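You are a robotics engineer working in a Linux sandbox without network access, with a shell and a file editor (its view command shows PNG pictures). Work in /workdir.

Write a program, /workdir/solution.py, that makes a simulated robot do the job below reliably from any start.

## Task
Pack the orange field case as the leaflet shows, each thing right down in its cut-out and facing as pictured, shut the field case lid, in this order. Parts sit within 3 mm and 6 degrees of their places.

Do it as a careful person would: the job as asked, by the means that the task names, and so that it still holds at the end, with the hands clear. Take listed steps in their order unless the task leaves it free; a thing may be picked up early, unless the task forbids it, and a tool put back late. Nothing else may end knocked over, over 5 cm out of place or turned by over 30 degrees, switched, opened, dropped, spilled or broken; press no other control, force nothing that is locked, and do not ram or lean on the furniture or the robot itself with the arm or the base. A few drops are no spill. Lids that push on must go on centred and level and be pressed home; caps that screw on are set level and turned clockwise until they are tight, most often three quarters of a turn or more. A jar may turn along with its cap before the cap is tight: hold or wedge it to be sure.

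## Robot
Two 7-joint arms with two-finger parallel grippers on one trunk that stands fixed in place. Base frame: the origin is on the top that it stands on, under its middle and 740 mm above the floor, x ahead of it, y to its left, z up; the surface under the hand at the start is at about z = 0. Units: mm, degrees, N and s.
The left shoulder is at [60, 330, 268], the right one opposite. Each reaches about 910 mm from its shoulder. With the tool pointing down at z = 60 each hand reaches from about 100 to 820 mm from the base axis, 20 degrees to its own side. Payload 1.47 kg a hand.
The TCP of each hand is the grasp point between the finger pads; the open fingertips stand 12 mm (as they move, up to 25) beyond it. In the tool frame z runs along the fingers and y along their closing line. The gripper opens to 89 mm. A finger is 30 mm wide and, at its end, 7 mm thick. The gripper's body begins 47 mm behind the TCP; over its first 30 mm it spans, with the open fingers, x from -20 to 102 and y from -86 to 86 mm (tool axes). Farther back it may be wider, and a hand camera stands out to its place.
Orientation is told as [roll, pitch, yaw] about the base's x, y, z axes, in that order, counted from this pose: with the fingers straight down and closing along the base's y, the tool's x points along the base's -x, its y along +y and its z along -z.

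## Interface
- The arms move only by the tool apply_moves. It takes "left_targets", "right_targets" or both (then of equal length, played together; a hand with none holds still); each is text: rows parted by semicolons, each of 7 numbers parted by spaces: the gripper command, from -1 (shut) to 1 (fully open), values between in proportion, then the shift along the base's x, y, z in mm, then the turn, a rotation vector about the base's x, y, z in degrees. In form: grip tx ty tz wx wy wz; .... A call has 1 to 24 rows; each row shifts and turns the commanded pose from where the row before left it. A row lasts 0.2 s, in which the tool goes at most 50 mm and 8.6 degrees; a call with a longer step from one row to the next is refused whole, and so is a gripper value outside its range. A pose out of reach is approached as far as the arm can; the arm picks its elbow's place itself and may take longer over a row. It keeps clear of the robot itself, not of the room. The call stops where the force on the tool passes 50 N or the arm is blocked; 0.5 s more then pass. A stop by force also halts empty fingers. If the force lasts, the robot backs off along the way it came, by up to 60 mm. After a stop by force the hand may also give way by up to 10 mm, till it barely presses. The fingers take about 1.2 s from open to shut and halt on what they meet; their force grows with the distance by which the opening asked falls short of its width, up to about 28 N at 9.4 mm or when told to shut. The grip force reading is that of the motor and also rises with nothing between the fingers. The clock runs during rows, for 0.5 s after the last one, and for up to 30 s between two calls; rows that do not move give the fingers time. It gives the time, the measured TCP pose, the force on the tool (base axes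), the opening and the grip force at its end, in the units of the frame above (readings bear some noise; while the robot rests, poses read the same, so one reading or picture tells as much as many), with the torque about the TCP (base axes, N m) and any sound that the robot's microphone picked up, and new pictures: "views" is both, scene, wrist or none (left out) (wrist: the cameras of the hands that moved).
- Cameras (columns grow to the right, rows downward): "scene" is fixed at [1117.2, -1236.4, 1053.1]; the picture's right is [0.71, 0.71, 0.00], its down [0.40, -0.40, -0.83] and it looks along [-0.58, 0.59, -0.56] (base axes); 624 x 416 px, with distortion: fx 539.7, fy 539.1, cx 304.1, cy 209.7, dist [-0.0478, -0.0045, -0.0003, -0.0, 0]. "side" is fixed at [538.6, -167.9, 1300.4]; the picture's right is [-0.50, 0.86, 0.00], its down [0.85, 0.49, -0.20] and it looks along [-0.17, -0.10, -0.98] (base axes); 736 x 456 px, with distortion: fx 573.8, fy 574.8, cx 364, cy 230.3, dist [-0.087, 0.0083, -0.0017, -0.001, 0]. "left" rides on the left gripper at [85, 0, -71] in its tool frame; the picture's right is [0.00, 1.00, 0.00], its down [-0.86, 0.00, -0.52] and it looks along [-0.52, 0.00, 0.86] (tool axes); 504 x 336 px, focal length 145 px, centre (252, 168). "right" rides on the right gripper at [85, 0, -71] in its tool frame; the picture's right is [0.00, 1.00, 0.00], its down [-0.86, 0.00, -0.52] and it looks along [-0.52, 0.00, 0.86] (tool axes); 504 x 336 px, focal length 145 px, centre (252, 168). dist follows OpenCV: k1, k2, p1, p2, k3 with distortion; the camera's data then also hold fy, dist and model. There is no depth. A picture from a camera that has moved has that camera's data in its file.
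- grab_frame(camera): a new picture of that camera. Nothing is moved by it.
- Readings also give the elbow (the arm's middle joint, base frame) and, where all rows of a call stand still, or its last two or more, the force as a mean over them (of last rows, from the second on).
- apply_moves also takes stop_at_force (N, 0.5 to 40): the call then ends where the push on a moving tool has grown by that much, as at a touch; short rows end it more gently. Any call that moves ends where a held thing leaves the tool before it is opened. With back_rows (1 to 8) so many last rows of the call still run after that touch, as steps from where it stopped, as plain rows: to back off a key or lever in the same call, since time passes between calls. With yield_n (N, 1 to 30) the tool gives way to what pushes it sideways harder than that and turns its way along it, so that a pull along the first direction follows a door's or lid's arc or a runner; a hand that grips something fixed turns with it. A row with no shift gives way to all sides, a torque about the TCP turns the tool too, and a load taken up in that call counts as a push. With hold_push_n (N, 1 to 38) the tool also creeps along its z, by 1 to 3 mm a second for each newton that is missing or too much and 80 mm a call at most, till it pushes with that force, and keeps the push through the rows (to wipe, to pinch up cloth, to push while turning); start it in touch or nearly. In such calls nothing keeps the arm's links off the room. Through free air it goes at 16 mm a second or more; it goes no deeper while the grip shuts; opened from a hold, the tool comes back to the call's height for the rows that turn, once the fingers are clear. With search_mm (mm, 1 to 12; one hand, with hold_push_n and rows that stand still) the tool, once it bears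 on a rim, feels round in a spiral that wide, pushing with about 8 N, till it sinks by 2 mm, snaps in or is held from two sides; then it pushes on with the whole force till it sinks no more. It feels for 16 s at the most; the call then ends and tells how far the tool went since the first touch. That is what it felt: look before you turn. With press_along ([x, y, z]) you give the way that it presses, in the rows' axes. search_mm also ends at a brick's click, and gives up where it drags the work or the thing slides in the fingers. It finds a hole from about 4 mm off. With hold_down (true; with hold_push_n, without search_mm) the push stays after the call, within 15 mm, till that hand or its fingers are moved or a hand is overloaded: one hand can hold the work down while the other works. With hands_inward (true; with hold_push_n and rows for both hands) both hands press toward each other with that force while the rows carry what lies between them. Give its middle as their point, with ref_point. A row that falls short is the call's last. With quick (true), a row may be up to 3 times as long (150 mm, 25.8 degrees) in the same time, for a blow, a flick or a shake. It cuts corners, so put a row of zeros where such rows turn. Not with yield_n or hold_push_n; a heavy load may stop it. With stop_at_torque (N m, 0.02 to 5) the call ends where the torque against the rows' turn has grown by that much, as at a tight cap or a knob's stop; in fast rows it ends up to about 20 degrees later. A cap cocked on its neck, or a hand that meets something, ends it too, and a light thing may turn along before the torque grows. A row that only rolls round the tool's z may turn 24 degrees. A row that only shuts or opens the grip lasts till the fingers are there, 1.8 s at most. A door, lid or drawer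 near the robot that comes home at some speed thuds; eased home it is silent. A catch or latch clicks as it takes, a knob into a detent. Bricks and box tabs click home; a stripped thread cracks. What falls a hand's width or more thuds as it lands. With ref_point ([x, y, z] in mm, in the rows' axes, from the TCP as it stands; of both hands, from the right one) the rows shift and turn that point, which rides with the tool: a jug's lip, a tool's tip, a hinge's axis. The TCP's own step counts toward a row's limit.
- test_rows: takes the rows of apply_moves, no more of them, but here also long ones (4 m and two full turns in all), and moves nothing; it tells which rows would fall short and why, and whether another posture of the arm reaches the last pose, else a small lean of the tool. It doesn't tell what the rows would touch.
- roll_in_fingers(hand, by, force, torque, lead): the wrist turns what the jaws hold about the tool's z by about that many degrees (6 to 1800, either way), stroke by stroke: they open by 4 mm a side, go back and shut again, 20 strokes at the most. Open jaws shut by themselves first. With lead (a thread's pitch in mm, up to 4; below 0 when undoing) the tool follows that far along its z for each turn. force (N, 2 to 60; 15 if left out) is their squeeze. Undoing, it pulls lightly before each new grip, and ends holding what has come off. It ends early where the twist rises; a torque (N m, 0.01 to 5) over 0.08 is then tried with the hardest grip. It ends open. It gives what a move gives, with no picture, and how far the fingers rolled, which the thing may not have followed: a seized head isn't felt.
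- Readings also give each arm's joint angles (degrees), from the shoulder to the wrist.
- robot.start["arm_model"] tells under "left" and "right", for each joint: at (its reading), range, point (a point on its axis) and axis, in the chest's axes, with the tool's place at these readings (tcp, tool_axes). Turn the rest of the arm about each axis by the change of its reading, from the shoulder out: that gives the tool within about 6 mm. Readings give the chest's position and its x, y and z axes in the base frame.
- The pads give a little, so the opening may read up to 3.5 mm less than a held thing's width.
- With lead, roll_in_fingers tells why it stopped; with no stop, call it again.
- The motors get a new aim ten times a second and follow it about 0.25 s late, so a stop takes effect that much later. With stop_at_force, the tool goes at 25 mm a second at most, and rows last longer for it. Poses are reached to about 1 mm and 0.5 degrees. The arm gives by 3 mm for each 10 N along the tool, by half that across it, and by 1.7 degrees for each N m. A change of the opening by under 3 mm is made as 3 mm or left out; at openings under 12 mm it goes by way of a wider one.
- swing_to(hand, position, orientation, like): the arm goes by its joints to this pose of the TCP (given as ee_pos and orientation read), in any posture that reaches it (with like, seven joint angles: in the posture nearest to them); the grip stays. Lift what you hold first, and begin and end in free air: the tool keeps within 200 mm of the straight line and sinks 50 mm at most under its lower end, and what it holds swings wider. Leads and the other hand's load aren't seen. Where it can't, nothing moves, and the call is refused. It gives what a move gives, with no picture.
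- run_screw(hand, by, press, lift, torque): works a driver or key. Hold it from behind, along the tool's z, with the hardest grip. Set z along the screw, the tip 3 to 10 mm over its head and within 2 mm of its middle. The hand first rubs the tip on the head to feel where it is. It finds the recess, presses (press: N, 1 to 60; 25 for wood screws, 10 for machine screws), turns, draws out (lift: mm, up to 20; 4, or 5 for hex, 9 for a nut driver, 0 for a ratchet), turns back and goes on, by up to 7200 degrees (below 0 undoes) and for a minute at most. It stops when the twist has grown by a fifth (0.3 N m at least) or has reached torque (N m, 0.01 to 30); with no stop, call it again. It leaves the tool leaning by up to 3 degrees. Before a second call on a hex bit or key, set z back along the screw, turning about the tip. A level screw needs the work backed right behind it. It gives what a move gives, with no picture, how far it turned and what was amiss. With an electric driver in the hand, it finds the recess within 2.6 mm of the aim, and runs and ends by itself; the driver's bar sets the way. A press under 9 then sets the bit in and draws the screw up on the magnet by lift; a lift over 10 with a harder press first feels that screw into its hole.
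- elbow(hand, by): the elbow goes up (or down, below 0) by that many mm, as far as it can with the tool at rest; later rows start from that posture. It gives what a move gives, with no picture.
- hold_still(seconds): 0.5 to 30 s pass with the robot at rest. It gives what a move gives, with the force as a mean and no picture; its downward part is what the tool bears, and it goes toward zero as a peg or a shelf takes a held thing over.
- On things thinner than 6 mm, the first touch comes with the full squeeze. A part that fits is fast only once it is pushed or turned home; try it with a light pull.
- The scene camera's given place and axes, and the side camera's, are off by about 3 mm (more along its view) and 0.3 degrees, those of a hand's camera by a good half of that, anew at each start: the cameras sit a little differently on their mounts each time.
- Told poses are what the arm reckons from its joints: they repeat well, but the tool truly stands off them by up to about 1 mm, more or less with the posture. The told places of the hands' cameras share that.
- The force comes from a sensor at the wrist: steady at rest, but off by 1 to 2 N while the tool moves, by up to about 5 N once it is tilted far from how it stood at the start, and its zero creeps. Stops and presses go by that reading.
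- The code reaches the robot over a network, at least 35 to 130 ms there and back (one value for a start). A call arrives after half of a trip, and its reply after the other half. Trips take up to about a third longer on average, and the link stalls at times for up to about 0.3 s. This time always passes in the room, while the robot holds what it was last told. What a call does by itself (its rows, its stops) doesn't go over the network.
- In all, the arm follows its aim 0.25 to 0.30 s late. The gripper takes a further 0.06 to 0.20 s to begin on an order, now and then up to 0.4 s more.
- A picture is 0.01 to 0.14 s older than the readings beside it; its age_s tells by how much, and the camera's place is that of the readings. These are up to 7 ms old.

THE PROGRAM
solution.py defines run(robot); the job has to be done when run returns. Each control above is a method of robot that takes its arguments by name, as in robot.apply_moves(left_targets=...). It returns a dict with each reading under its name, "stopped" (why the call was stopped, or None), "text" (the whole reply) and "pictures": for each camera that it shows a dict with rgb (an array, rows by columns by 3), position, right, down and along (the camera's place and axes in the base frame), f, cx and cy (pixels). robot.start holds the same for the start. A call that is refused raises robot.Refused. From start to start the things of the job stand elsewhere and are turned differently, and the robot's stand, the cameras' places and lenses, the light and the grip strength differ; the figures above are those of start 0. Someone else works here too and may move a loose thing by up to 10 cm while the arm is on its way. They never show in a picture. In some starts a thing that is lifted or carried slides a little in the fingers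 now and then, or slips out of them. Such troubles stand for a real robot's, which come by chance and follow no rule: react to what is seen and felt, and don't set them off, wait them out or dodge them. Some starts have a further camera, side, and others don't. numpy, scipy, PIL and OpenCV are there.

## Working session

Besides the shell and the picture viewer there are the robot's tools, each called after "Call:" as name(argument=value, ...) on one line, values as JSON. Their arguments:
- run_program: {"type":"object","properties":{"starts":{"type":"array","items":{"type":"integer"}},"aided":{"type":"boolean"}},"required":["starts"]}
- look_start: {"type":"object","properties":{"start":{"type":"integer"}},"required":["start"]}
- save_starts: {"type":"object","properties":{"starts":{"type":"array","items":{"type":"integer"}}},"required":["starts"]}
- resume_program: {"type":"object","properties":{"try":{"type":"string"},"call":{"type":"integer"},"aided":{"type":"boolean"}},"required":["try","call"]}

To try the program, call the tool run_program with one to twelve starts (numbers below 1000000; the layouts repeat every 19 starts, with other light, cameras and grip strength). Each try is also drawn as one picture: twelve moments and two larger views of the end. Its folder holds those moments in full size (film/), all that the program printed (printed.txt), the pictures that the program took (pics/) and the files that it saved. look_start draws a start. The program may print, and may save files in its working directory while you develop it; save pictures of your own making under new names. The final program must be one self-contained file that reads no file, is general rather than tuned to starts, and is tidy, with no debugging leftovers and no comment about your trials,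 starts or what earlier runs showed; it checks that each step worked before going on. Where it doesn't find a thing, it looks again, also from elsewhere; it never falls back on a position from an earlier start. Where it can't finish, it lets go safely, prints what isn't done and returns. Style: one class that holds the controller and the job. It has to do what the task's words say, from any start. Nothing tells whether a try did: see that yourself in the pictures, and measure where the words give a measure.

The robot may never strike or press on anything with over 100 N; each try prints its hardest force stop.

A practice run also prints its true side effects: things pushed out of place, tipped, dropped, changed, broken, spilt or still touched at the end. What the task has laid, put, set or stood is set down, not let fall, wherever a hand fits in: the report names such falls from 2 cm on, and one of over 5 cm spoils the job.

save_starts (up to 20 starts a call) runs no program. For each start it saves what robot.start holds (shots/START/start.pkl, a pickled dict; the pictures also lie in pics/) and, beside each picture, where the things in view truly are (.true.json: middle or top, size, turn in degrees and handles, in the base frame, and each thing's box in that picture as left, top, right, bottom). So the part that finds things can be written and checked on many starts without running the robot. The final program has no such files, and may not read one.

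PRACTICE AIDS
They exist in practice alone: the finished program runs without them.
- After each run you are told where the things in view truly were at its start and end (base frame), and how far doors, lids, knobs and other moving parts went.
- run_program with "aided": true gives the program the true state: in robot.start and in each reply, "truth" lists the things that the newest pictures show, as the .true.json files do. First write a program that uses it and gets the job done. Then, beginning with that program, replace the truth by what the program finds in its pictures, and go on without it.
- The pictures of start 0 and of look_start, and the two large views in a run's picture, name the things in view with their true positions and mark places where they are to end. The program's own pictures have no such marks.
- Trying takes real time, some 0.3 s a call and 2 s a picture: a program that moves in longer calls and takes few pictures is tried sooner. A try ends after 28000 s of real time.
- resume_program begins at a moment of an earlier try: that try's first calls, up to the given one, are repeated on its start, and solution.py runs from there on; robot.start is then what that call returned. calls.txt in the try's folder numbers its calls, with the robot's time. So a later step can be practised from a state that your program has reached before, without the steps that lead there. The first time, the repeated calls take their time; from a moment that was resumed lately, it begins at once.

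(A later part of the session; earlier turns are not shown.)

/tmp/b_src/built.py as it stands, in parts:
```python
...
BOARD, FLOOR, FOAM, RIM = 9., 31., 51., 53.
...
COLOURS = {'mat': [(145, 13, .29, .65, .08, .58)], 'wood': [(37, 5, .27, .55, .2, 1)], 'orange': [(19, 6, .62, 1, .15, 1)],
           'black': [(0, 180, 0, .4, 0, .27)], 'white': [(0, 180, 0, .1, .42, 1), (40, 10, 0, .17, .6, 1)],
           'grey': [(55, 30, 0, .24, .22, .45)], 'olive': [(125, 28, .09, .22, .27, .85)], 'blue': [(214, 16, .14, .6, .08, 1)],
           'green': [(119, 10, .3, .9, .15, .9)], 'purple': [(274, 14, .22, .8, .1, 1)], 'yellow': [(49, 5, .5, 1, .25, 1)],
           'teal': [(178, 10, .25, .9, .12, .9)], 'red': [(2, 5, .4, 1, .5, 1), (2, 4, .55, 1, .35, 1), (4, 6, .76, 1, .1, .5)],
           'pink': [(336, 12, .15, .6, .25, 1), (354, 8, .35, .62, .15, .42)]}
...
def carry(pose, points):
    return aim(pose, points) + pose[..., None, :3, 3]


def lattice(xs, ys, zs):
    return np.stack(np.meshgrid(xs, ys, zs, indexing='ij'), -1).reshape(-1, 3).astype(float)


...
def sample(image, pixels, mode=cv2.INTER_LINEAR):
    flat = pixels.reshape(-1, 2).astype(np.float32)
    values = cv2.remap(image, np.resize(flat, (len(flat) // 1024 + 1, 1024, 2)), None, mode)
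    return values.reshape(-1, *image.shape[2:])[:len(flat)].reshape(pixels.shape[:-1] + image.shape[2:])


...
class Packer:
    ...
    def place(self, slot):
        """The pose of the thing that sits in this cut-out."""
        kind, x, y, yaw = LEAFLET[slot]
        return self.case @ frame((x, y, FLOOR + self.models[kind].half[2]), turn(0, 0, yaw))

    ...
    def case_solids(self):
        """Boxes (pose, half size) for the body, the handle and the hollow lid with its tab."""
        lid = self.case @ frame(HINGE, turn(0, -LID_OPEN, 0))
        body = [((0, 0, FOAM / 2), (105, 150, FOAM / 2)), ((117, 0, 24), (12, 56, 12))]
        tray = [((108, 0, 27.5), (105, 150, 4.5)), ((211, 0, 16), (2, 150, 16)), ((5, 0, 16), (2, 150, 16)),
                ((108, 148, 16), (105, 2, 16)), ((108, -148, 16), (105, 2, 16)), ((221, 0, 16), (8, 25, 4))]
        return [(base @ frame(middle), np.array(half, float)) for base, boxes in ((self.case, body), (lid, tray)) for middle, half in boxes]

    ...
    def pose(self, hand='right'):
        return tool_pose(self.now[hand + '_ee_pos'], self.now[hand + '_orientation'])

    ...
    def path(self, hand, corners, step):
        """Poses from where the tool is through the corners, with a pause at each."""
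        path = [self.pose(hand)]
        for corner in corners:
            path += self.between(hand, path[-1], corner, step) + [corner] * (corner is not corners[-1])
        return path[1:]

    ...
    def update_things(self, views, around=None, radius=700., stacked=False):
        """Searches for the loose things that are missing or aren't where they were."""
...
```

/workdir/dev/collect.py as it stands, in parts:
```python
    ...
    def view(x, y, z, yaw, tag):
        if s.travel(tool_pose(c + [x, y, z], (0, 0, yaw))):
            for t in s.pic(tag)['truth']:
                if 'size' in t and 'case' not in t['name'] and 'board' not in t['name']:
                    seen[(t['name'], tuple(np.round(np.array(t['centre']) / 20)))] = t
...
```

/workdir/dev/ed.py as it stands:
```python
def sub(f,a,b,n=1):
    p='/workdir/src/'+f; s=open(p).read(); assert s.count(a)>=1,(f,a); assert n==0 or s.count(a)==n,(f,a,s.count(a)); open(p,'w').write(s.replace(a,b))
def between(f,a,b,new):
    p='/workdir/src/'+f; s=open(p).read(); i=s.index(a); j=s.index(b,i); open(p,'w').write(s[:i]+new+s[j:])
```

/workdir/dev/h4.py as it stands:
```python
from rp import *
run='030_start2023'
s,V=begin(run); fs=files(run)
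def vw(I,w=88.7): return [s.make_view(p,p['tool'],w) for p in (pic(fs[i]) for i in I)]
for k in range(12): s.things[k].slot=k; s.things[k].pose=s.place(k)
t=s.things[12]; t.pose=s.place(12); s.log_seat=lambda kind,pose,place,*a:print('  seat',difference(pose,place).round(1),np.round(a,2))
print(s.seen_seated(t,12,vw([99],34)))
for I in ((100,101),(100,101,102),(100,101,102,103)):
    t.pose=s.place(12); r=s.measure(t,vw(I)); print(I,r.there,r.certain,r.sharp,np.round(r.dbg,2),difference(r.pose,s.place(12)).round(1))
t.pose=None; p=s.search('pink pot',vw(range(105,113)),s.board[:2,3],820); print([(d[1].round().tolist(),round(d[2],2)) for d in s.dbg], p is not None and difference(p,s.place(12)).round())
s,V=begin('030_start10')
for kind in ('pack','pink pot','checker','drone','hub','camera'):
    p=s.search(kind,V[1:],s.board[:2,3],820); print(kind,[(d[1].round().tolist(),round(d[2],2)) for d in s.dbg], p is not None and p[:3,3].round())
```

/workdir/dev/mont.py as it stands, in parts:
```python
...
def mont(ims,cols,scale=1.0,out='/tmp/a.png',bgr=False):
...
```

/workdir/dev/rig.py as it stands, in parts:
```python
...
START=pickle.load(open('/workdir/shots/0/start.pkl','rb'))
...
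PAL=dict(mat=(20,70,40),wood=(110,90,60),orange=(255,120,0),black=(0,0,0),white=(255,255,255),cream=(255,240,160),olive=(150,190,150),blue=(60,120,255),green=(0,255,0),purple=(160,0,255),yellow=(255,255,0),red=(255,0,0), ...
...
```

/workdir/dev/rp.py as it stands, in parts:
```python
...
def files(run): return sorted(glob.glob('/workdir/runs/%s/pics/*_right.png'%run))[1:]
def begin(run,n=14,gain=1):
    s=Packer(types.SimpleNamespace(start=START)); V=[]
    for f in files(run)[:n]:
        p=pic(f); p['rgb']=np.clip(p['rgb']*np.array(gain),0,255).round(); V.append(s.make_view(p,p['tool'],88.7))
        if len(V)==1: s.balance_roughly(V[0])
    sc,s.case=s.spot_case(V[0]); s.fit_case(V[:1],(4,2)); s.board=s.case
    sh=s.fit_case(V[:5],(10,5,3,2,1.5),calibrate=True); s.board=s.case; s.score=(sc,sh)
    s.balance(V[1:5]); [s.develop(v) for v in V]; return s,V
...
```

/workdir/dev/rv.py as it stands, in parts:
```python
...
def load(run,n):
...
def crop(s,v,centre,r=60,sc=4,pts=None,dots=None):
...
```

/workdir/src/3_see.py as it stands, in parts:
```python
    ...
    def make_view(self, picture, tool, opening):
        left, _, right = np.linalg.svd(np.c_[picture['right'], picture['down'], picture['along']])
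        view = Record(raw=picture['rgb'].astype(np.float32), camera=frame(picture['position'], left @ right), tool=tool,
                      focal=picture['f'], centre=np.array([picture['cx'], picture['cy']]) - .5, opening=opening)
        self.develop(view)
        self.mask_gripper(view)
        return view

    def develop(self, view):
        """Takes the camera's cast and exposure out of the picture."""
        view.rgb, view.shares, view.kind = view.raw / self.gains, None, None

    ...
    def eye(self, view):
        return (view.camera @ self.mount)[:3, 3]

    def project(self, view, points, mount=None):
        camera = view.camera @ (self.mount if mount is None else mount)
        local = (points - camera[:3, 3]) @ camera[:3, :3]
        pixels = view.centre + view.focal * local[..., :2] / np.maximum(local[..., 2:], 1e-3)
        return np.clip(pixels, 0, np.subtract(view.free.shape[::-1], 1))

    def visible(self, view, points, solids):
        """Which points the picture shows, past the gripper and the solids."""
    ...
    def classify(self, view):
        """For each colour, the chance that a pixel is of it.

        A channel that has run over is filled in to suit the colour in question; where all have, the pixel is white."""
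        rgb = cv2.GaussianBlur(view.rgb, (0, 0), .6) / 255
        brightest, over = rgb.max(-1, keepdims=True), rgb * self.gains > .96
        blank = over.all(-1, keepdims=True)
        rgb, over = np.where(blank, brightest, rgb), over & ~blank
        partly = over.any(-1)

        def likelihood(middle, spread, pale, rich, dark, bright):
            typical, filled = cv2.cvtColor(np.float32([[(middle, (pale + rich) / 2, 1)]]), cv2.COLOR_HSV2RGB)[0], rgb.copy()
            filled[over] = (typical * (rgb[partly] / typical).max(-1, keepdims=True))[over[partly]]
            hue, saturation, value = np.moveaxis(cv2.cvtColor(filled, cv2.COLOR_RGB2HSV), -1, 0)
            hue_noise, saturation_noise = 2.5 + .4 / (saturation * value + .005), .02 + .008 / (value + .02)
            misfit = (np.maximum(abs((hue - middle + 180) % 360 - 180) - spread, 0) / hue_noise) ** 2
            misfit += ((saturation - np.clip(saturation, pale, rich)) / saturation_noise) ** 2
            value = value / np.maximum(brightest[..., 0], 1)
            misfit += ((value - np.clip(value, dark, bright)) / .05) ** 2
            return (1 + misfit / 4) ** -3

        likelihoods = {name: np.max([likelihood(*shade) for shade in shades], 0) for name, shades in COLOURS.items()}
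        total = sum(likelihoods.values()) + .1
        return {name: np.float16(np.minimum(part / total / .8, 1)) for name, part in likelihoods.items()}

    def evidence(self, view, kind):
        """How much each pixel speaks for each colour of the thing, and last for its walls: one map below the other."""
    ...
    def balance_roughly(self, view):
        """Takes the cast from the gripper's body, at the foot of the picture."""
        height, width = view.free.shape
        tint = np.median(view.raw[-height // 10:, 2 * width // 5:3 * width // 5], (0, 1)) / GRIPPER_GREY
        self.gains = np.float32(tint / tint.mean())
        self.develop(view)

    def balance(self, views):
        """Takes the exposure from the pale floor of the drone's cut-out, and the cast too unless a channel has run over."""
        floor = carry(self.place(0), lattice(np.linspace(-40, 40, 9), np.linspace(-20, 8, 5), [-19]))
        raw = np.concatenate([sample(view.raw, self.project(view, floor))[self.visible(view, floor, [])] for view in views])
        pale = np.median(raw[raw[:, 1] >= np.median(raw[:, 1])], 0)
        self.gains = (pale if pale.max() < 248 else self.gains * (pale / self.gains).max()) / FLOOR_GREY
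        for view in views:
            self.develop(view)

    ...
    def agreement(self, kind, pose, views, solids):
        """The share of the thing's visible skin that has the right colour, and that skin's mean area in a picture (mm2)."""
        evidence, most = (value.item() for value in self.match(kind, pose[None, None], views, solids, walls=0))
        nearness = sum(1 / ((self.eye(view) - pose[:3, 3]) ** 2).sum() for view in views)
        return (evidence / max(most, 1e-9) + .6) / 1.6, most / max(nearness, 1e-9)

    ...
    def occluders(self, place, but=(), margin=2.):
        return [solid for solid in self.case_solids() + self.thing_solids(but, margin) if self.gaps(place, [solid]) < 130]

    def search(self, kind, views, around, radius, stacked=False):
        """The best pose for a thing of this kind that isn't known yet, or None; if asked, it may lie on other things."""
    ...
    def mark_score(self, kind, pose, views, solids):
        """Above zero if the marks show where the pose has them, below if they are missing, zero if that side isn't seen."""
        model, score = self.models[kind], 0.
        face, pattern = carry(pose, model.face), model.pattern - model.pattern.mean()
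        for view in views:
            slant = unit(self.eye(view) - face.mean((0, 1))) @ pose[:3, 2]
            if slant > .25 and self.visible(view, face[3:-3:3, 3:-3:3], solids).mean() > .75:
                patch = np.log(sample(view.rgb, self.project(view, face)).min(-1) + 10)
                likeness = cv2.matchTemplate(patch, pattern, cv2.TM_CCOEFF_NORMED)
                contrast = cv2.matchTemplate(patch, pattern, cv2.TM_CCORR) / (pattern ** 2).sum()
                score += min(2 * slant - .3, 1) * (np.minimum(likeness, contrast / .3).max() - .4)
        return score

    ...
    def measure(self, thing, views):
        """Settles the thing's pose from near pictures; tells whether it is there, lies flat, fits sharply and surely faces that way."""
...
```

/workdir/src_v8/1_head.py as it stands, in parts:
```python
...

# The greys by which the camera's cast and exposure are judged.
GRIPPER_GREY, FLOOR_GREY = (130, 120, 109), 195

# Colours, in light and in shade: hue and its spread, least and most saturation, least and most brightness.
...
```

```bash
cd /workdir/dev; export OMP_NUM_THREADS=1 OPENBLAS_NUM_THREADS=1; cat > h5.py <<'E'
from rp import *
from multiprocessing import Pool
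cv2.setNumThreads(1)
def job(run):
    s,V=begin(run,5); views=V[1:5]
    def col(P,top=False):
        raw=np.concatenate([sample(v.raw,s.project(v,P))[s.visible(v,P,[])] for v in views])
        return np.median(raw[raw[:,1]>=np.median(raw[:,1])] if top else raw,0)
    floor=col(carry(s.place(0),lattice(np.linspace(-40,40,9),np.linspace(-20,8,5),[-19])),True)
    foam=col(carry(s.case,lattice(np.linspace(-50,90,29),np.linspace(6,14,3),[FOAM])))
    mat=col(carry(s.case,lattice(np.linspace(110,130,3),np.r_[np.linspace(-250,-170,9),np.linspace(170,250,9)],[BOARD])))
    h,w=V[0].free.shape; grip=np.median(V[0].raw[-h//10:,2*w//5:3*w//5],(0,1))
    return floor,foam,mat,grip
if __name__=='__main__':
    runs=[os.path.basename(d) for d in sorted(glob.glob('/workdir/runs/02[34]_*')+glob.glob('/workdir/runs/030_*'))]
    with Pool(2) as p: R=np.array(p.map(job,runs,1))
    pickle.dump((runs,R),open('/tmp/h5.pkl','wb'))
    for r,x in zip(runs,R): print('%-16s'%r,*[c.round().astype(int) for c in x],(x[1]/x[0]*195).round())
    ok=R[:,0].max(1)<245
    for k,n in ((1,'foam'),(2,'mat'),(3,'grip')):
        q=R[ok,k]/R[ok,0]*195; t=q/q[:,1:2]; print(n,np.median(q,0).round(1),'exposure sd',np.log(q[:,1]).std().round(3),'tint sd',np.log(t).std(0).round(3))
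E
python h5.py
```

```text
023_start1007    [190 194 189] [41 41 42] [63 90 73] [125 118 106] [42. 42. 44.]
023_start1008    [185 184 180] [42 41 41] [ 69 105  82] [112 102  92] [45. 43. 45.]
023_start1009    [222 222 209] [53 52 50] [ 80 120  89] [152 140 118] [47. 46. 47.]
023_start1010    [175 178 173] [42 42 41] [ 70 109  82] [158 149 134] [47. 45. 46.]
023_start1011    [181 176 164] [39 37 35] [60 85 61] [107  94  77] [42. 41. 41.]
023_start1012    [240 235 224] [61 59 56] [ 91 134  99] [157 142 121] [50. 49. 49.]
023_start1013    [216 205 192] [54 49 46] [ 80 114  83] [129 109  89] [49. 47. 46.]
023_start1014    [186 188 182] [47 47 47] [ 75 115  86] [156 147 133] [50. 48. 50.]
023_start1015    [165 167 167] [31 32 35] [53 87 70] [113 108 101] [37. 37. 41.]
023_start1016    [190 193 191] [44 44 46] [ 66 104  81] [145 137 123] [45. 45. 47.]
023_start1017    [212 212 199] [48 46 44] [ 85 128  95] [123 113  97] [44. 43. 43.]
023_start1018    [197 213 216] [44 50 53] [ 72 124 102] [84 84 72] [44. 46. 48.]
024_start1019    [206 214 211] [49 51 52] [ 74 111  86] [148 145 134] [46. 47. 48.]
024_start1020    [200 196 185] [46 43 40] [ 69 104  76] [116 104  88] [45. 43. 43.]
024_start1021    [165 165 156] [37 35 34] [58 90 66] [156 140 121] [43. 42. 43.]
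024_start1022    [172 179 187] [39 41 47] [57 90 79] [150 146 144] [44. 45. 49.]
024_start1023    [192 199 199] [48 51 56] [ 72 117  98] [154 153 146] [48. 50. 55.]
024_start1024    [192 191 186] [38 38 38] [ 66 103  80] [88 80 70] [38. 39. 40.]
024_start1025    [187 200 202] [43 47 50] [ 67 113  89] [128 128 119] [45. 46. 48.]
024_start310456  [208 209 203] [51 51 50] [ 78 109  83] [142 131 115] [48. 47. 48.]
024_start52003   [188 182 175] [40 37 38] [65 95 69] [138 122 108] [42. 40. 42.]
024_start648210  [220 169 145] [47 34 30] [74 88 61] [116  82  64] [41. 39. 40.]
024_start77715   [192 191 188] [44 44 46] [65 98 77] [109 101  87] [45. 45. 48.]
024_start905127  [225 219 215] [52 50 52] [ 73 107  84] [124 109 102] [45. 44. 47.]
030_start10      [138 226 255] [29 54 75] [ 48 131 137] [ 85 133 160] [41. 46. 57.]
030_start1025    [187 200 202] [43 47 50] [ 67 110  89] [128 128 119] [45. 46. 48.]
030_start2001    [224 207 197] [48 43 43] [ 81 115  87] [107  91  79] [41. 41. 43.]
030_start2008    [168 164 156] [33 32 31] [56 89 66] [77 69 59] [38. 38. 39.]
030_start2023    [254 254 250] [67 66 63] [108 162 122] [155 143 119] [51. 51. 49.]
030_start2035    [156 150 139] [35 31 28] [57 83 59] [97 80 64] [44. 41. 40.]
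030_start2042    [175 175 174] [40 39 41] [63 99 79] [126 116 107] [44. 43. 46.]
030_start2058    [132 135 134] [26 28 29] [46 76 61] [85 81 77] [38. 40. 43.]
030_start348017  [223 226 224] [50 52 54] [ 86 134 107] [116 110  99] [44. 44. 47.]
030_start501073  [209 226 234] [48 54 62] [ 73 125 109] [122 127 126] [45. 47. 52.]
030_start501715  [181 183 180] [40 40 41] [61 97 76] [142 133 119] [44. 42. 44.]
030_start648210  [219 168 145] [47 34 30] [75 89 62] [116  82  64] [42. 39. 41.]
foam [44.3 43.8 45.9] exposure sd 0.077 tint sd [0.03 0.   0.03]
mat [ 68.9 106.3  83.1] exposure sd 0.064 tint sd [0.04 0.   0.03]
grip [126.5 117.5 107.4] exposure sd 0.2 tint sd [0.02 0.   0.03]
```

```bash
cd /workdir/dev; export OMP_NUM_THREADS=1 OPENBLAS_NUM_THREADS=1; cat > h6.py <<'E'
from rp import *
from rv import crop
s,V=begin('030_start10'); out=[]
PAL['grey']=(130,130,130)
for c,ids in (((325,-525,47),(6,7,8)),((492,-5,47),(9,10,11))):
  c=np.array(c,float)
  for v in sorted((v for v in V[1:] if s.visible(v,c[None],s.case_solids())[0]),key=lambda v:np.linalg.norm(s.eye(v)-c))[:2]:
    sh=s.classify(v); e=np.float32([sh[k] for k in COLOURS]); im=np.einsum('kij,kc->ijc',e*.8,np.array([PAL[k] for k in COLOURS],np.float32))
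    out.append(crop(s,v,c,40,5)); rgb=v.rgb; v.rgb=im; out.append(crop(s,v,c,40,5)); v.rgb=(v.raw>245)*np.float32(255); out.append(crop(s,v,c,40,5)); v.rgb=rgb
    for d in ((0,0,0),(9,0,0),(-14,0,-4),(14,0,-4),(0,45,-4)):
        px=s.project(v,c+d); r=sample(v.rgb,px[None])[0]; print(d,sample(v.raw,px[None])[0].round(),cv2.cvtColor(r[None,None]/255,cv2.COLOR_RGB2HSV)[0,0].round(2),{k:round(float(sample(np.float32(sh[k]),px[None])[0]),2) for k in COLOURS if sample(np.float32(sh[k]),px[None])[0]>.1})
mont(out,3,out='/tmp/h6.png')
E
python h6.py
```

```text
(0, 0, 0) [153. 241. 254.] [44.01  0.26  0.85] {'wood': 0.53, 'white': 0.66}
(9, 0, 0) [123. 197. 221.] [42.23  0.2   0.68] {'wood': 0.4, 'white': 0.6}
(-14, 0, -4) [ 52. 103. 120.] [128.52   0.14   0.34] {'black': 0.35, 'white': 0.1, 'olive': 0.57}
(14, 0, -4) [ 66. 128. 146.] [114.74   0.14   0.42] {'white': 0.3, 'olive': 0.81}
(0, 45, -4) [130. 213. 236.] [49.05  0.19  0.72] {'white': 0.96}
(0, 0, 0) [171. 255. 254.] [38.63  0.34  0.95] {'white': 1.0}
(9, 0, 0) [141. 224. 244.] [43.92  0.23  0.78] {'wood': 0.4, 'white': 0.71}
(-14, 0, -4) [ 69. 131. 150.] [105.23   0.14   0.43] {'black': 0.11, 'white': 0.27, 'olive': 0.54}
(14, 0, -4) [ 91. 168. 195.] [102.14   0.13   0.55] {'white': 0.48, 'olive': 0.69}
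(0, 45, -4) [171. 255. 255.] [38.27  0.34  0.95] {'white': 1.0}
(0, 0, 0) [160. 234. 251.] [33.09  0.3   0.89] {'wood': 0.85, 'white': 0.31}
(9, 0, 0) [159. 188. 254.] [356.77   0.3    0.88] {'pink': 1.0}
(-14, 0, -4) [ 83.  87. 137.] [341.15   0.38   0.46] {'pink': 1.0}
(14, 0, -4) [160. 185. 254.] [355.2    0.32   0.89] {'pink': 0.99}
(0, 45, -4) [ 45. 126. 132.] [148.37   0.4    0.41] {'mat': 1.0}
(0, 0, 0) [166. 242. 255.] [33.37  0.32  0.92] {'wood': 0.91, 'white': 0.24}
(9, 0, 0) [164. 224. 254.] [22.48  0.31  0.91] {'wood': 0.41, 'white': 0.12}
(-14, 0, -4) [145. 185. 241.] [3.18 0.26 0.81] {'pink': 0.11}
(14, 0, -4) [ 93. 105. 156.] [345.19   0.34   0.52] {'pink': 0.95}
(0, 45, -4) [ 34. 101. 103.] [147.32   0.42   0.33] {'mat': 0.83, 'black': 0.31}
```

View /tmp/h6.png

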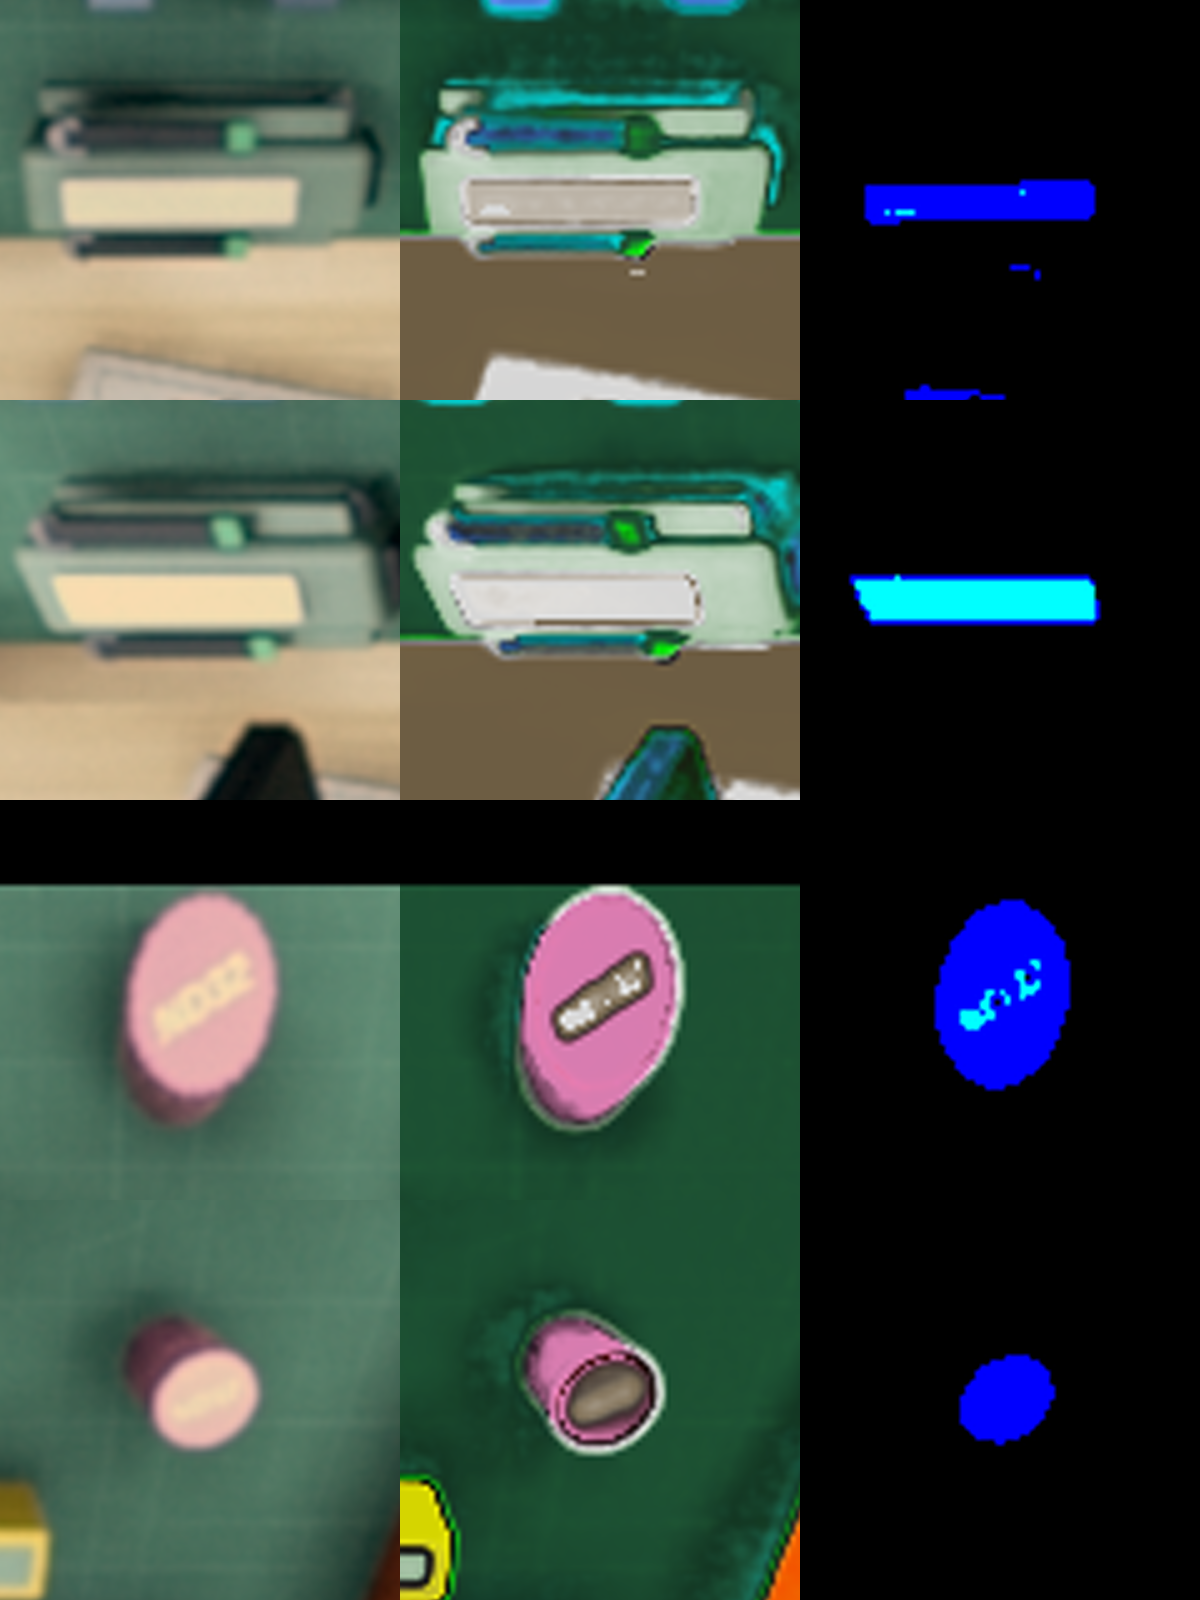

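```bash
cd /workdir/dev; export OMP_NUM_THREADS=1 OPENBLAS_NUM_THREADS=1; python - <<'E'
from ed import *
sub('3_see.py',"""                patch = np.log(sample(view.rgb, self.project(view, face)).min(-1) + 10)
""","""                rgb = sample(view.rgb, self.project(view, face))
                patch = np.log(np.where(rgb * self.gains > FULL, rgb.max(-1, keepdims=True), rgb).min(-1) + 10)
""")
sub('3_see.py',"rgb * self.gains > .96","rgb * self.gains > FULL / 255")
sub('3_see.py',"pale.max() < 248","pale.max() < FULL")
sub('1_head.py',"""# The greys by which the camera's cast and exposure are judged.
GRIPPER_GREY, FLOOR_GREY = (130, 120, 109), 195
""","""# The greys by which the camera's cast and exposure are judged, and the level from which a channel counts as run over.
GRIPPER_GREY, FLOOR_GREY, FULL = (130, 120, 109), 195, 245
""")
E
cat > h7.py <<'E'
from rp import *
s,V=begin('030_start10')
for kind in ('pack','pink pot','teal pot','red pot','green box','purple box','checker','drone','hub','camera'):
    p=s.search(kind,V[1:],s.board[:2,3],820); t=[t for t in s.things if t.kind==kind][0]; t.pose=p
    if p is None: print(kind,None); continue
    near=sorted((v for v in V[1:] if s.visible(v,p[None,:3,3],s.case_solids())[0]),key=lambda v:np.linalg.norm(s.eye(v)-p[:3,3]))[:2]
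    r=s.measure(t,near); print(kind,r.there,r.certain,r.sharp,np.round(r.dbg,2),r.pose[:3,3].round(),r.pose[2,:3].round(1))
E
python h7.py & python h4.py | head -6; wait; python c1.py
```

```text
  seat [0.8 0.1 0.  0.  0.  0. ] [1.   0.33 0.92]
True
(100, 101) True True True [  0.92 582.18   0.5    1.     0.5    0.95] [ 0.2  0.7  0.  -0.  -0.  89.5]
(100, 101, 102) True True True [  0.91 484.53   0.51   1.     0.51   0.89] [ 0.3  0.8  0.  -0.  -0.  91.9]
(100, 101, 102, 103) True True True [  0.95 550.98   1.01   1.     1.01   0.98] [-0.   0.7  0.  -0.  -0.  89.4]
[([484.0, -131.0, 66.0], 0.68), ([464.0, -221.0, 66.0], 0.39)] [ 1. -2. 12.  3.  0. -1.]
pack True True True [   0.72 1446.17    0.82    1.      0.82    0.96] [ 425. -502.   27.] [0. 0. 1.]
pink pot True True True [  0.65 641.96   0.55   1.     0.55   1.  ] [492.  -5.  28.] [-0.  0.  1.]
teal pot True False True [  0.94 914.26   0.     1.     0.     0.6 ] [581. -60.  14.] [-1.   0.2  0. ]
red pot True True True [  0.89 395.23   0.33   1.     0.33   0.87] [287. -75.  28.] [0. 0. 1.]
green box True True True [   0.73 2000.88    1.03    1.      1.03    0.97] [316.  14.  28.] [-0. -0.  1.]
purple box True True True [   0.87 2264.47    1.05    1.      1.05    0.99] [371.  14.  28.] [-0.  0.  1.]
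checker True True True [   0.82 1482.6     1.11    1.      1.11    0.96] [435.  60.  27.] [-0.  0.  1.]
drone True True True [   0.62 3867.2     0.36    1.      0.65    0.64] [ 325. -526.   28.] [-0.  0.  1.]
hub True True True [   0.86 1873.88    1.07    1.      1.07    0.97] [ 546. -556.   27.] [ 0. -0.  1.]
camera True True True [   0.75 1331.95    1.01    1.      1.01    1.  ] [442. 127.  30.] [0. 0. 1.]
spot fit ['drone', 'pack', 'pack', 'pack', 'pack', 'hub', 'green box', 'purple box', 'camera', 'checker', 'red pot', 'teal pot', 'pink pot']
024_start648210 [121 100  70  90  89  91  91  93  70  93  84  81  94  81  98]
(1, 1, 1)            mean [129 100  71  91  90  91  91  92  78  95  85  79  86  91  94] min [113 100  66  85  84  83  84  88  66  92  79  53  80  86  77]
(0.63, 1, 1.33)      mean [129 100  68  88  87  87  85  90  76  92  83  81  87  90  84] min [113 100  59  71  68  62  52  82  62  85  76  73  82  84  46]
(1.35, 1, 0.7)       mean [124  92  65  86  86  86  86  78  71  84  75  41  76  86  74] min [103  36  48  49  51  45  43  30  55  57  32  22  47  41  29]
(1.05, 0.78, 0.68)   mean [124 100  70  91  91  91  91  92  78  94  85  77  86  91  94] min [110 100  65  86  86  86  86  84  66  92  78  43  80  86  81]
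(1, 0.65, 1)         mean [126 100  71  91  90  91  91  92  78  95  85  79  86  91  94] min [111 100  66  85  84  84  84  88  66  92  79  52  80  86  78]
(0.8, 1.3, 0.8)      mean [128 100  66  87  87  87  86  85  76  94  79  60  87  90  91] min [112 100  59  66  59  55  51  60  56  90  66  38  81  83  60]
(1.3, 1, 1.3)        mean [129  93  66  83  83  83  83  82  70  87  76  44  77  83  75] min [108  44  47  30  34  30  32  35  49  55  22  23  31  25  33]
(0.65, 0.65, 0.65)   mean [119 100  71  91  90  91  91  92  78  95  85  82  86  91  95] min [105 100  66  85  84  84  84  88  66  92  79  76  80  86  83]
(1.35, 1.35, 1.35)   mean [130  92  66  82  82  83  83  84  70  87  78  43  73  82  72] min [108  40  42  27  28  23  30  38  40  51  32  20  19  17  19]
```

```bash
cd /workdir/dev; export OMP_NUM_THREADS=1 OPENBLAS_NUM_THREADS=1; rm -rf ../src_v8b; cp -r ../src ../src_v8b; python - <<'E'
from ed import *
between('3_see.py','    def classify(self, view):','    def evidence(','''    @staticmethod
    def likelihood(rgb, middle, spread, pale, rich, dark, bright):
        hue, saturation, value = cv2.split(cv2.cvtColor(rgb, cv2.COLOR_RGB2HSV))
        hue_noise, saturation_noise = 2.5 + .4 / (saturation * value + .005), .02 + .008 / (value + .02)
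        misfit = (np.maximum(abs((hue - middle + 180) % 360 - 180) - spread, 0) / hue_noise) ** 2
        misfit += ((saturation - np.clip(saturation, pale, rich)) / saturation_noise) ** 2
        misfit += ((value - np.clip(value, dark, bright)) / .05) ** 2
        return (1 + misfit / 4) ** -3

    def classify(self, view):
        """For each colour, the chance that a pixel is of it.

        A channel that has run over is also tried as high as the colour would have it; where all have, the pixel is white."""
        rgb = cv2.GaussianBlur(view.rgb, (0, 0), .6)
        brightest, over = rgb.max(-1, keepdims=True), rgb * self.gains > FULL
        rgb = np.where(over.all(-1, keepdims=True), brightest, rgb) / np.maximum(brightest, 255)
        partly = over.any(-1) & ~over.all(-1)

        def fit(shade):
            result, seen = self.likelihood(rgb, *shade), rgb[partly][None]
            for saturation in np.interp(FR, (0, 1), shade[2:4]) if partly.any() else ():
                typical = cv2.cvtColor(np.float32([[(shade[0], saturation, 1)]]), cv2.COLOR_HSV2RGB)
                filled = np.where(over[partly], typical * (seen / typical).max(-1, keepdims=True), seen)
                result[partly] = np.maximum(result[partly], self.likelihood(filled, *shade)[0])
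            return result

        likelihoods = {name: np.max([fit(shade) for shade in shades], 0) for name, shades in COLOURS.items()}
        total = sum(likelihoods.values()) + .1
        return {name: np.float16(np.minimum(part / total / .8, 1)) for name, part in likelihoods.items()}

''')
E
cat > c3.py <<'E'
from rp import *
from multiprocessing import Pool
import os,built
built.FR=eval(os.environ.get('FR','(.5,)'))
cv2.setNumThreads(1)
G=[(195,195,195),(240,235,225),(138,226,300),(290,285,270),(280,215,185),(215,265,285)]
runs,R=pickle.load(open('/tmp/h5.pkl','rb')); FL={r:x[0] for r,x in zip(runs,R)}
def job(run):
    f='/tmp/found2_%s.pkl'%run
    if not os.path.exists(f):
        s,V=begin(run); s.update_things(V[1:]); pickle.dump((s.case,s.mount,[(t.kind,t.pose) for t in s.things]),open(f,'wb'))
    s=Packer(types.SimpleNamespace(start=START)); s.case,s.mount,T=pickle.load(open(f,'rb')); s.board=s.case; o=[]
    s.things=[Record(kind=k,pose=p,slot=None) for k,p in T]; V=[s.make_view(p,p['tool'],88.7) for p in map(pic,files(run)[:14])]; raws=[v.raw for v in V]
    for g in G:
        for v,raw in zip(V,raws): v.raw=np.float32(np.clip(raw*(np.array(g)/FL[run]),0,255).round())
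        s.balance_roughly(V[0]); s.balance(V[1:5]); [s.develop(v) for v in V]; r=[]
        for t in s.things:
            if t.pose is None: r.append(np.nan); continue
            near=sorted((v for v in V[1:] if s.visible(v,t.pose[None,:3,3],s.case_solids())[0]),key=lambda v:np.linalg.norm(s.eye(v)-t.pose[:3,3]))[:3]
            r.append(s.agreement(t.kind,t.pose,near,s.occluders(t.pose[:3,3],[t],4))[0])
        o.append(r)
    return o
if __name__=='__main__':
    sel=['023_start1007','023_start1008','023_start1010','023_start1011','023_start1015','024_start1021','024_start1024','030_start2008']
    with Pool(2) as p: Q=np.array(p.map(job,sel,1))[...,[0,1,4,5,6,7,8,9,10,11,12]]
    np.set_printoptions(linewidth=200); print('                  dr pk pk hb gr pu ca ch re te pi')
    for i,g in enumerate(G): print('%-16s'%(g,),(99*np.nanmean(Q[:,i],0)).round().astype(int),'min',(99*np.nanmin(Q[:,i],0)).round().astype(int))
E
time SRC=src_v8 python c3.py; for fr in "(.5,)" "(.1,.5)" ; do echo $fr; FR=$fr python c3.py; done
```

```text
                  dr pk pk hb gr pu ca ch re te pi
(195, 195, 195)  [70 89 89 91 79 95 85 82 85 89 95] min [66 85 84 83 69 93 78 75 82 83 91]
(240, 235, 225)  [71 90 89 91 80 94 86 71 84 88 75] min [66 85 84 83 70 93 78 57 80 79 33]
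(138, 226, 300)  [54 71 61 65 67 72 51 81 86 78 66] min [44 58 34 33 56 55 22 75 82 37 24]
(290, 285, 270)  [69 87 83 89 80 92 84 57 81 81 42] min [61 80 72 68 68 87 65 47 67 50  6]
(280, 215, 185)  [65 85 85 64 66 77 50 39 81 91 44] min [56 82 81 27 52 74 38 28 72 87  6]
(215, 265, 285)  [56 78 69 76 73 75 58 74 86 81 77] min [46 63 47 45 64 59 31 65 83 45 35]
(.5,)
                  dr pk pk hb gr pu ca ch re te pi
(195, 195, 195)  [70 89 89 91 79 95 85 82 85 89 95] min [66 85 84 83 69 93 78 75 82 83 91]
(240, 235, 225)  [71 90 89 91 80 94 86 68 84 88 79] min [67 85 84 83 70 93 78 53 80 77 38]
(138, 226, 300)  [67 79 72 82 77 83 76 81 86 76 78] min [59 70 50 67 71 70 64 75 82 35 49]
(290, 285, 270)  [70 87 82 90 79 90 82 51 81 80 61] min [61 78 71 85 66 83 76 44 67 45 20]
(280, 215, 185)  [67 88 87 79 73 83 73 40 82 90 69] min [60 85 84 55 65 79 61 29 72 83 26]
(215, 265, 285)  [70 84 78 83 80 86 78 75 86 79 80] min [67 75 65 77 71 75 69 66 83 41 38]
(.1,.5)
                  dr pk pk hb gr pu ca ch re te pi
(195, 195, 195)  [70 89 89 91 79 95 85 82 85 89 95] min [66 85 84 83 69 93 78 75 82 83 91]
(240, 235, 225)  [68 89 89 90 79 93 83 77 85 88 89] min [65 85 84 83 68 92 77 70 81 76 69]
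(138, 226, 300)  [65 79 73 77 74 86 71 81 86 79 75] min [56 70 52 60 66 77 56 75 82 46 61]
(290, 285, 270)  [70 87 82 88 80 90 80 68 85 82 59] min [60 77 72 83 68 87 74 58 81 50 20]
(280, 215, 185)  [67 88 87 75 73 82 71 72 85 90 80] min [59 85 84 49 64 79 59 65 80 83 54]
(215, 265, 285)  [64 83 78 69 77 87 60 75 86 81 70] min [60 76 65 54 68 83 52 67 83 52 39]
real	2m49.558s
user	5m9.408s
sys	0m4.938s
```

```bash
cd /workdir/dev; export OMP_NUM_THREADS=1 OPENBLAS_NUM_THREADS=1; python - <<'E'
from ed import *
sub('3_see.py',"for saturation in np.interp(FR, (0, 1), shade[2:4]) if partly.any() else ():","for richness, weight in FR if partly.any() else ():")
sub('3_see.py',"np.float32([[(shade[0], saturation, 1)]])","np.float32([[(shade[0], np.interp(richness, (0, 1), shade[2:4]), 1)]])")
sub('3_see.py',"np.maximum(result[partly], self.likelihood(filled, *shade)[0])","np.maximum(result[partly], weight * self.likelihood(filled, *shade)[0])")
E
for fr in "((.1,.4),(.5,1))" "((.2,1),)" "((0,.3),(.25,.6),(.5,1))" "((.2,.6),(.5,1))" ; do echo $fr; FR=$fr python c3.py | tail -5; done
```

```text
((.1,.4),(.5,1))
(240, 235, 225)  [70 90 89 91 80 94 85 75 84 88 84] min [66 85 84 83 69 93 78 66 81 77 56]
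(138, 226, 300)  [67 79 72 81 76 85 75 81 86 78 79] min [57 70 51 65 69 74 62 75 82 41 61]
(290, 285, 270)  [70 87 82 89 79 90 82 62 85 81 59] min [61 77 71 84 67 84 75 50 81 47 20]
(280, 215, 185)  [67 88 87 77 73 82 72 69 84 90 74] min [60 85 84 51 65 79 60 63 80 83 41]
(215, 265, 285)  [67 83 77 75 78 87 68 75 86 80 75] min [63 75 65 65 70 81 61 65 83 46 40]
((.2,1),)
(240, 235, 225)  [69 90 89 91 79 94 84 76 84 88 89] min [66 85 84 83 68 93 78 68 80 76 70]
(138, 226, 300)  [67 79 73 81 75 86 75 81 86 77 80] min [57 71 52 64 69 78 60 75 82 40 69]
(290, 285, 270)  [70 87 83 89 79 91 81 68 84 81 59] min [60 78 72 84 67 87 75 58 79 46 20]
(280, 215, 185)  [67 88 87 77 73 82 72 69 84 90 80] min [59 85 84 52 64 79 60 63 80 83 53]
(215, 265, 285)  [68 83 78 74 78 88 68 75 86 80 75] min [66 76 65 62 70 84 56 67 83 48 46]
((0,.3),(.25,.6),(.5,1))
(240, 235, 225)  [70 90 89 91 80 94 85 75 85 88 86] min [66 85 84 83 69 93 78 67 81 77 61]
(138, 226, 300)  [66 79 72 80 75 85 73 81 86 78 80] min [57 70 51 63 69 75 59 75 82 42 65]
(290, 285, 270)  [70 87 82 89 79 90 81 63 85 81 59] min [61 77 71 84 68 85 75 52 82 49 20]
(280, 215, 185)  [67 88 87 77 73 82 72 69 85 90 76] min [60 85 84 51 64 79 60 63 80 83 46]
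(215, 265, 285)  [67 83 78 74 78 87 67 75 86 80 76] min [64 75 65 63 70 81 59 64 83 46 44]
((.2,.6),(.5,1))
(240, 235, 225)  [70 90 89 91 80 94 85 75 84 88 87] min [67 85 84 83 69 93 78 67 80 77 63]
(138, 226, 300)  [67 79 72 82 76 86 76 81 86 77 81] min [58 70 51 66 70 76 63 75 82 38 68]
(290, 285, 270)  [70 87 83 89 79 90 82 63 84 80 59] min [61 78 71 84 67 85 76 51 78 45 20]
(280, 215, 185)  [67 88 87 78 73 82 72 68 84 90 76] min [60 85 84 52 64 79 60 62 80 83 46]
(215, 265, 285)  [69 83 78 77 79 88 72 75 86 80 77] min [67 76 65 68 70 83 61 66 83 45 46]
```

```bash
cd /workdir/dev; export OMP_NUM_THREADS=1 OPENBLAS_NUM_THREADS=1; python - <<'E'
from ed import *
between('3_see.py','    @staticmethod\n    def likelihood(','    def evidence(','''    def classify(self, view):
        """For each colour, the chance that a pixel is of it.

        A channel that has run over is taken to be as high as the colour would have it; where all have, the pixel is white."""
        rgb = cv2.GaussianBlur(view.rgb, (0, 0), .6)
        brightest, over = rgb.max(-1, keepdims=True), rgb * self.gains > FULL
        rgb = np.where(over.all(-1, keepdims=True), brightest, rgb) / np.maximum(brightest, 255)
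        partly = over.any(-1) & ~over.all(-1)

        def likelihood(middle, spread, pale, rich, dark, bright):
            typical, filled = cv2.cvtColor(np.float32([[(middle, .8 * pale + .2 * rich, 1)]]), cv2.COLOR_HSV2RGB)[0], rgb.copy()
            filled[partly] = np.where(over[partly], typical * (rgb[partly] / typical).max(-1, keepdims=True), rgb[partly])
            hue, saturation, value = cv2.split(cv2.cvtColor(filled, cv2.COLOR_RGB2HSV))
            hue_noise, saturation_noise = 2.5 + .4 / (saturation * value + .005), .02 + .008 / (value + .02)
            misfit = (np.maximum(abs((hue - middle + 180) % 360 - 180) - spread, 0) / hue_noise) ** 2
            misfit += ((saturation - np.clip(saturation, pale, rich)) / saturation_noise) ** 2
            misfit += ((value - np.clip(value, dark, bright)) / .05) ** 2
            return (1 + misfit / 4) ** -3

        likelihoods = {name: np.max([likelihood(*shade) for shade in shades], 0) for name, shades in COLOURS.items()}
        total = sum(likelihoods.values()) + .1
        return {name: np.float16(np.minimum(part / total / .8, 1)) for name, part in likelihoods.items()}

''')
E
python c3.py; python h7.py & python h4.py | head -6; wait
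```

```text
                  dr pk pk hb gr pu ca ch re te pi
(195, 195, 195)  [70 89 89 91 79 95 85 81 85 89 95] min [66 85 84 83 69 93 78 73 82 83 89]
(240, 235, 225)  [70 90 89 91 79 94 84 76 84 86 90] min [66 85 84 83 68 92 78 68 80 68 75]
(138, 226, 300)  [67 79 73 81 75 87 75 80 86 77 79] min [57 71 52 64 69 78 60 71 82 40 69]
(290, 285, 270)  [70 87 83 89 79 91 81 68 84 80 60] min [60 78 72 84 67 87 75 58 79 45 21]
(280, 215, 185)  [68 88 88 77 74 83 76 69 84 90 83] min [61 86 85 52 66 79 66 63 80 82 57]
(215, 265, 285)  [68 84 78 74 78 89 68 74 86 80 75] min [66 76 65 62 70 85 56 66 83 48 46]
  seat [0.8 0.1 0.  0.  0.  0. ] [1.   0.33 0.93]
True
(100, 101) True True True [  0.83 582.26   0.67   1.     0.67   0.98] [ 0.2  0.7  0.  -0.  -0.  83.9]
(100, 101, 102) True True True [  0.82 484.88   0.69   1.     0.69   0.91] [ 0.3  0.7  0.  -0.  -0.  82.4]
(100, 101, 102, 103) True True True [  0.89 550.98   1.1    1.     1.1    0.98] [-0.   0.7  0.   0.  -0.  89.7]
[([484.0, -131.0, 66.0], 0.69), ([464.0, -216.0, 66.0], 0.36), ([484.0, -241.0, 66.0], 0.35)] [ 1. -2. 12.  3.  1. -0.]
pack True True True [   0.72 1446.17    0.89    1.      0.89    0.96] [ 425. -502.   27.] [0. 0. 1.]
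pink pot True True True [  0.76 639.92   0.56   1.     0.56   1.  ] [492.  -5.  28.] [-0.  0.  1.]
teal pot True False True [  0.94 907.71   0.     1.     0.     0.6 ] [581. -60.  14.] [-1.   0.2  0. ]
red pot True True True [  0.89 397.71   0.38   1.     0.38   0.87] [287. -75.  28.] [0. 0. 1.]
green box True True True [   0.72 2000.88    1.04    1.      1.04    0.97] [316.  14.  28.] [-0. -0.  1.]
purple box True True True [   0.87 2264.49    1.04    1.      1.04    0.99] [371.  14.  28.] [-0.  0.  1.]
checker True True True [   0.82 1482.6     1.12    1.      1.12    0.96] [435.  60.  27.] [-0.  0.  1.]
drone True True True [   0.58 3866.94    0.37    1.      0.66    0.64] [ 325. -526.   28.] [-0.  0.  1.]
hub True True True [   0.72 1870.      1.05    1.      1.05    0.98] [ 546. -556.   27.] [-0.  0.  1.]
camera True True True [   0.75 1331.95    1.01    1.      1.01    1.  ] [442. 127.  30.] [0. 0. 1.]
```

```bash
cd /workdir/dev; export OMP_NUM_THREADS=1 OPENBLAS_NUM_THREADS=1; cat > h8.py <<'E'
from rp import *
from multiprocessing import Pool
cv2.setNumThreads(1)
def job(run):
    s,V=begin(run); p=s.search('drone',V[1:],s.board[:2,3],820); t=s.things[0]; t.pose=p; m=s.models['drone']
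    near=[s.make_view(q,q['tool'],88.7) for q in map(pic,files(run)[14:16])]
    if run=='030_start10': near=sorted((v for v in V[1:] if s.visible(v,p[None,:3,3],s.case_solids())[0]),key=lambda v:np.linalg.norm(s.eye(v)-p[:3,3]))[:2]
    r=s.measure(t,near); o='%s share %.2f marks %.2f fit %.2f'%(run,r.dbg[0],r.dbg[4],r.dbg[5])
    for c,name in enumerate(m.palette):
        k=(m.colours==c)&(m.normals[:,2]>.5); P=carry(r.pose,m.points[k]); sh={n:np.mean([sample(np.float32(v.shares[n]),s.project(v,P)).mean() for v in near]) for n in COLOURS}
        hsv=np.median(cv2.cvtColor(np.concatenate([sample(v.rgb,s.project(v,P)) for v in near])[None]/255,cv2.COLOR_RGB2HSV)[0],0)
        o+='\n    %s %d %s '%(name,m.areas[k].sum(),hsv.round(2))+' '.join('%s %.2f'%(n,x) for n,x in sorted(sh.items(),key=lambda a:-a[1]) if x>.05)
    return o
with Pool(2) as p: print('\n'.join(p.map(job,['030_start10','030_start2023','030_start2058','030_start648210','030_start501715','030_start2042','023_start1012','023_start1018'],1)))
E
python h8.py
```

```text
030_start10 share 0.58 marks 0.64 fit 0.64
    olive 2265 [107.49   0.16   0.56] olive 0.58 white 0.39 wood 0.10
    black 1079 [163.77   0.18   0.24] black 0.46 olive 0.20 teal 0.16 grey 0.09 blue 0.08 mat 0.08 wood 0.05
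    white 1170 [39.38  0.28  0.87] white 0.60 wood 0.57
030_start2023 share 0.71 marks 0.75 fit 0.73
    olive 2265 [129.37   0.13   0.48] olive 0.66 white 0.42
    black 1079 [158.91   0.07   0.18] black 0.76 white 0.07 mat 0.07 grey 0.06 olive 0.05 blue 0.05
    white 1170 [239.4    0.05   0.75] white 0.75 olive 0.25 wood 0.08
030_start2058 share 0.77 marks 0.75 fit 0.74
    olive 2265 [135.03   0.16   0.48] olive 0.73 white 0.30
    black 1079 [170.96   0.12   0.14] black 0.59 mat 0.19 blue 0.14 teal 0.08 white 0.08
    white 1170 [38.16  0.1   0.88] white 1.00
030_start648210 share 0.74 marks 0.79 fit 0.68
    olive 2265 [126.98   0.15   0.41] olive 0.56 white 0.32 grey 0.14 black 0.12
    black 1079 [99.42  0.11  0.14] black 0.79 grey 0.11 white 0.07
    white 1170 [38.23  0.1   0.76] white 1.00
030_start501715 share 0.76 marks 0.87 fit 0.68
    olive 2265 [117.55   0.15   0.52] olive 0.64 white 0.39 grey 0.06
    black 1079 [146.31   0.07   0.22] black 0.68 olive 0.12 grey 0.09 white 0.08 mat 0.06
    white 1170 [40.06  0.1   0.93] white 1.00
030_start2042 share 0.75 marks 0.70 fit 0.77
    olive 2265 [121.88   0.15   0.43] olive 0.62 white 0.37 grey 0.09 black 0.06
    black 1079 [151.88   0.09   0.14] black 0.72 mat 0.11 white 0.07 grey 0.05
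    white 1170 [38.44  0.11  0.82] white 1.00
023_start1012 share 0.75 marks 0.67 fit 0.80
    olive 2265 [112.99   0.15   0.51] olive 0.69 white 0.36 grey 0.06
    black 1079 [80.21  0.09  0.19] black 0.64 grey 0.25 olive 0.08 green 0.06 white 0.06 mat 0.05
    white 1170 [57.55  0.07  0.81] white 0.93 olive 0.14
023_start1018 share 0.77 marks 0.71 fit 0.77
    olive 2265 [134.05   0.15   0.47] olive 0.71 white 0.33
    black 1079 [174.3    0.11   0.17] black 0.62 mat 0.16 blue 0.14 teal 0.09 white 0.08 olive 0.05
    white 1170 [38.28  0.09  0.79] white 1.00
```

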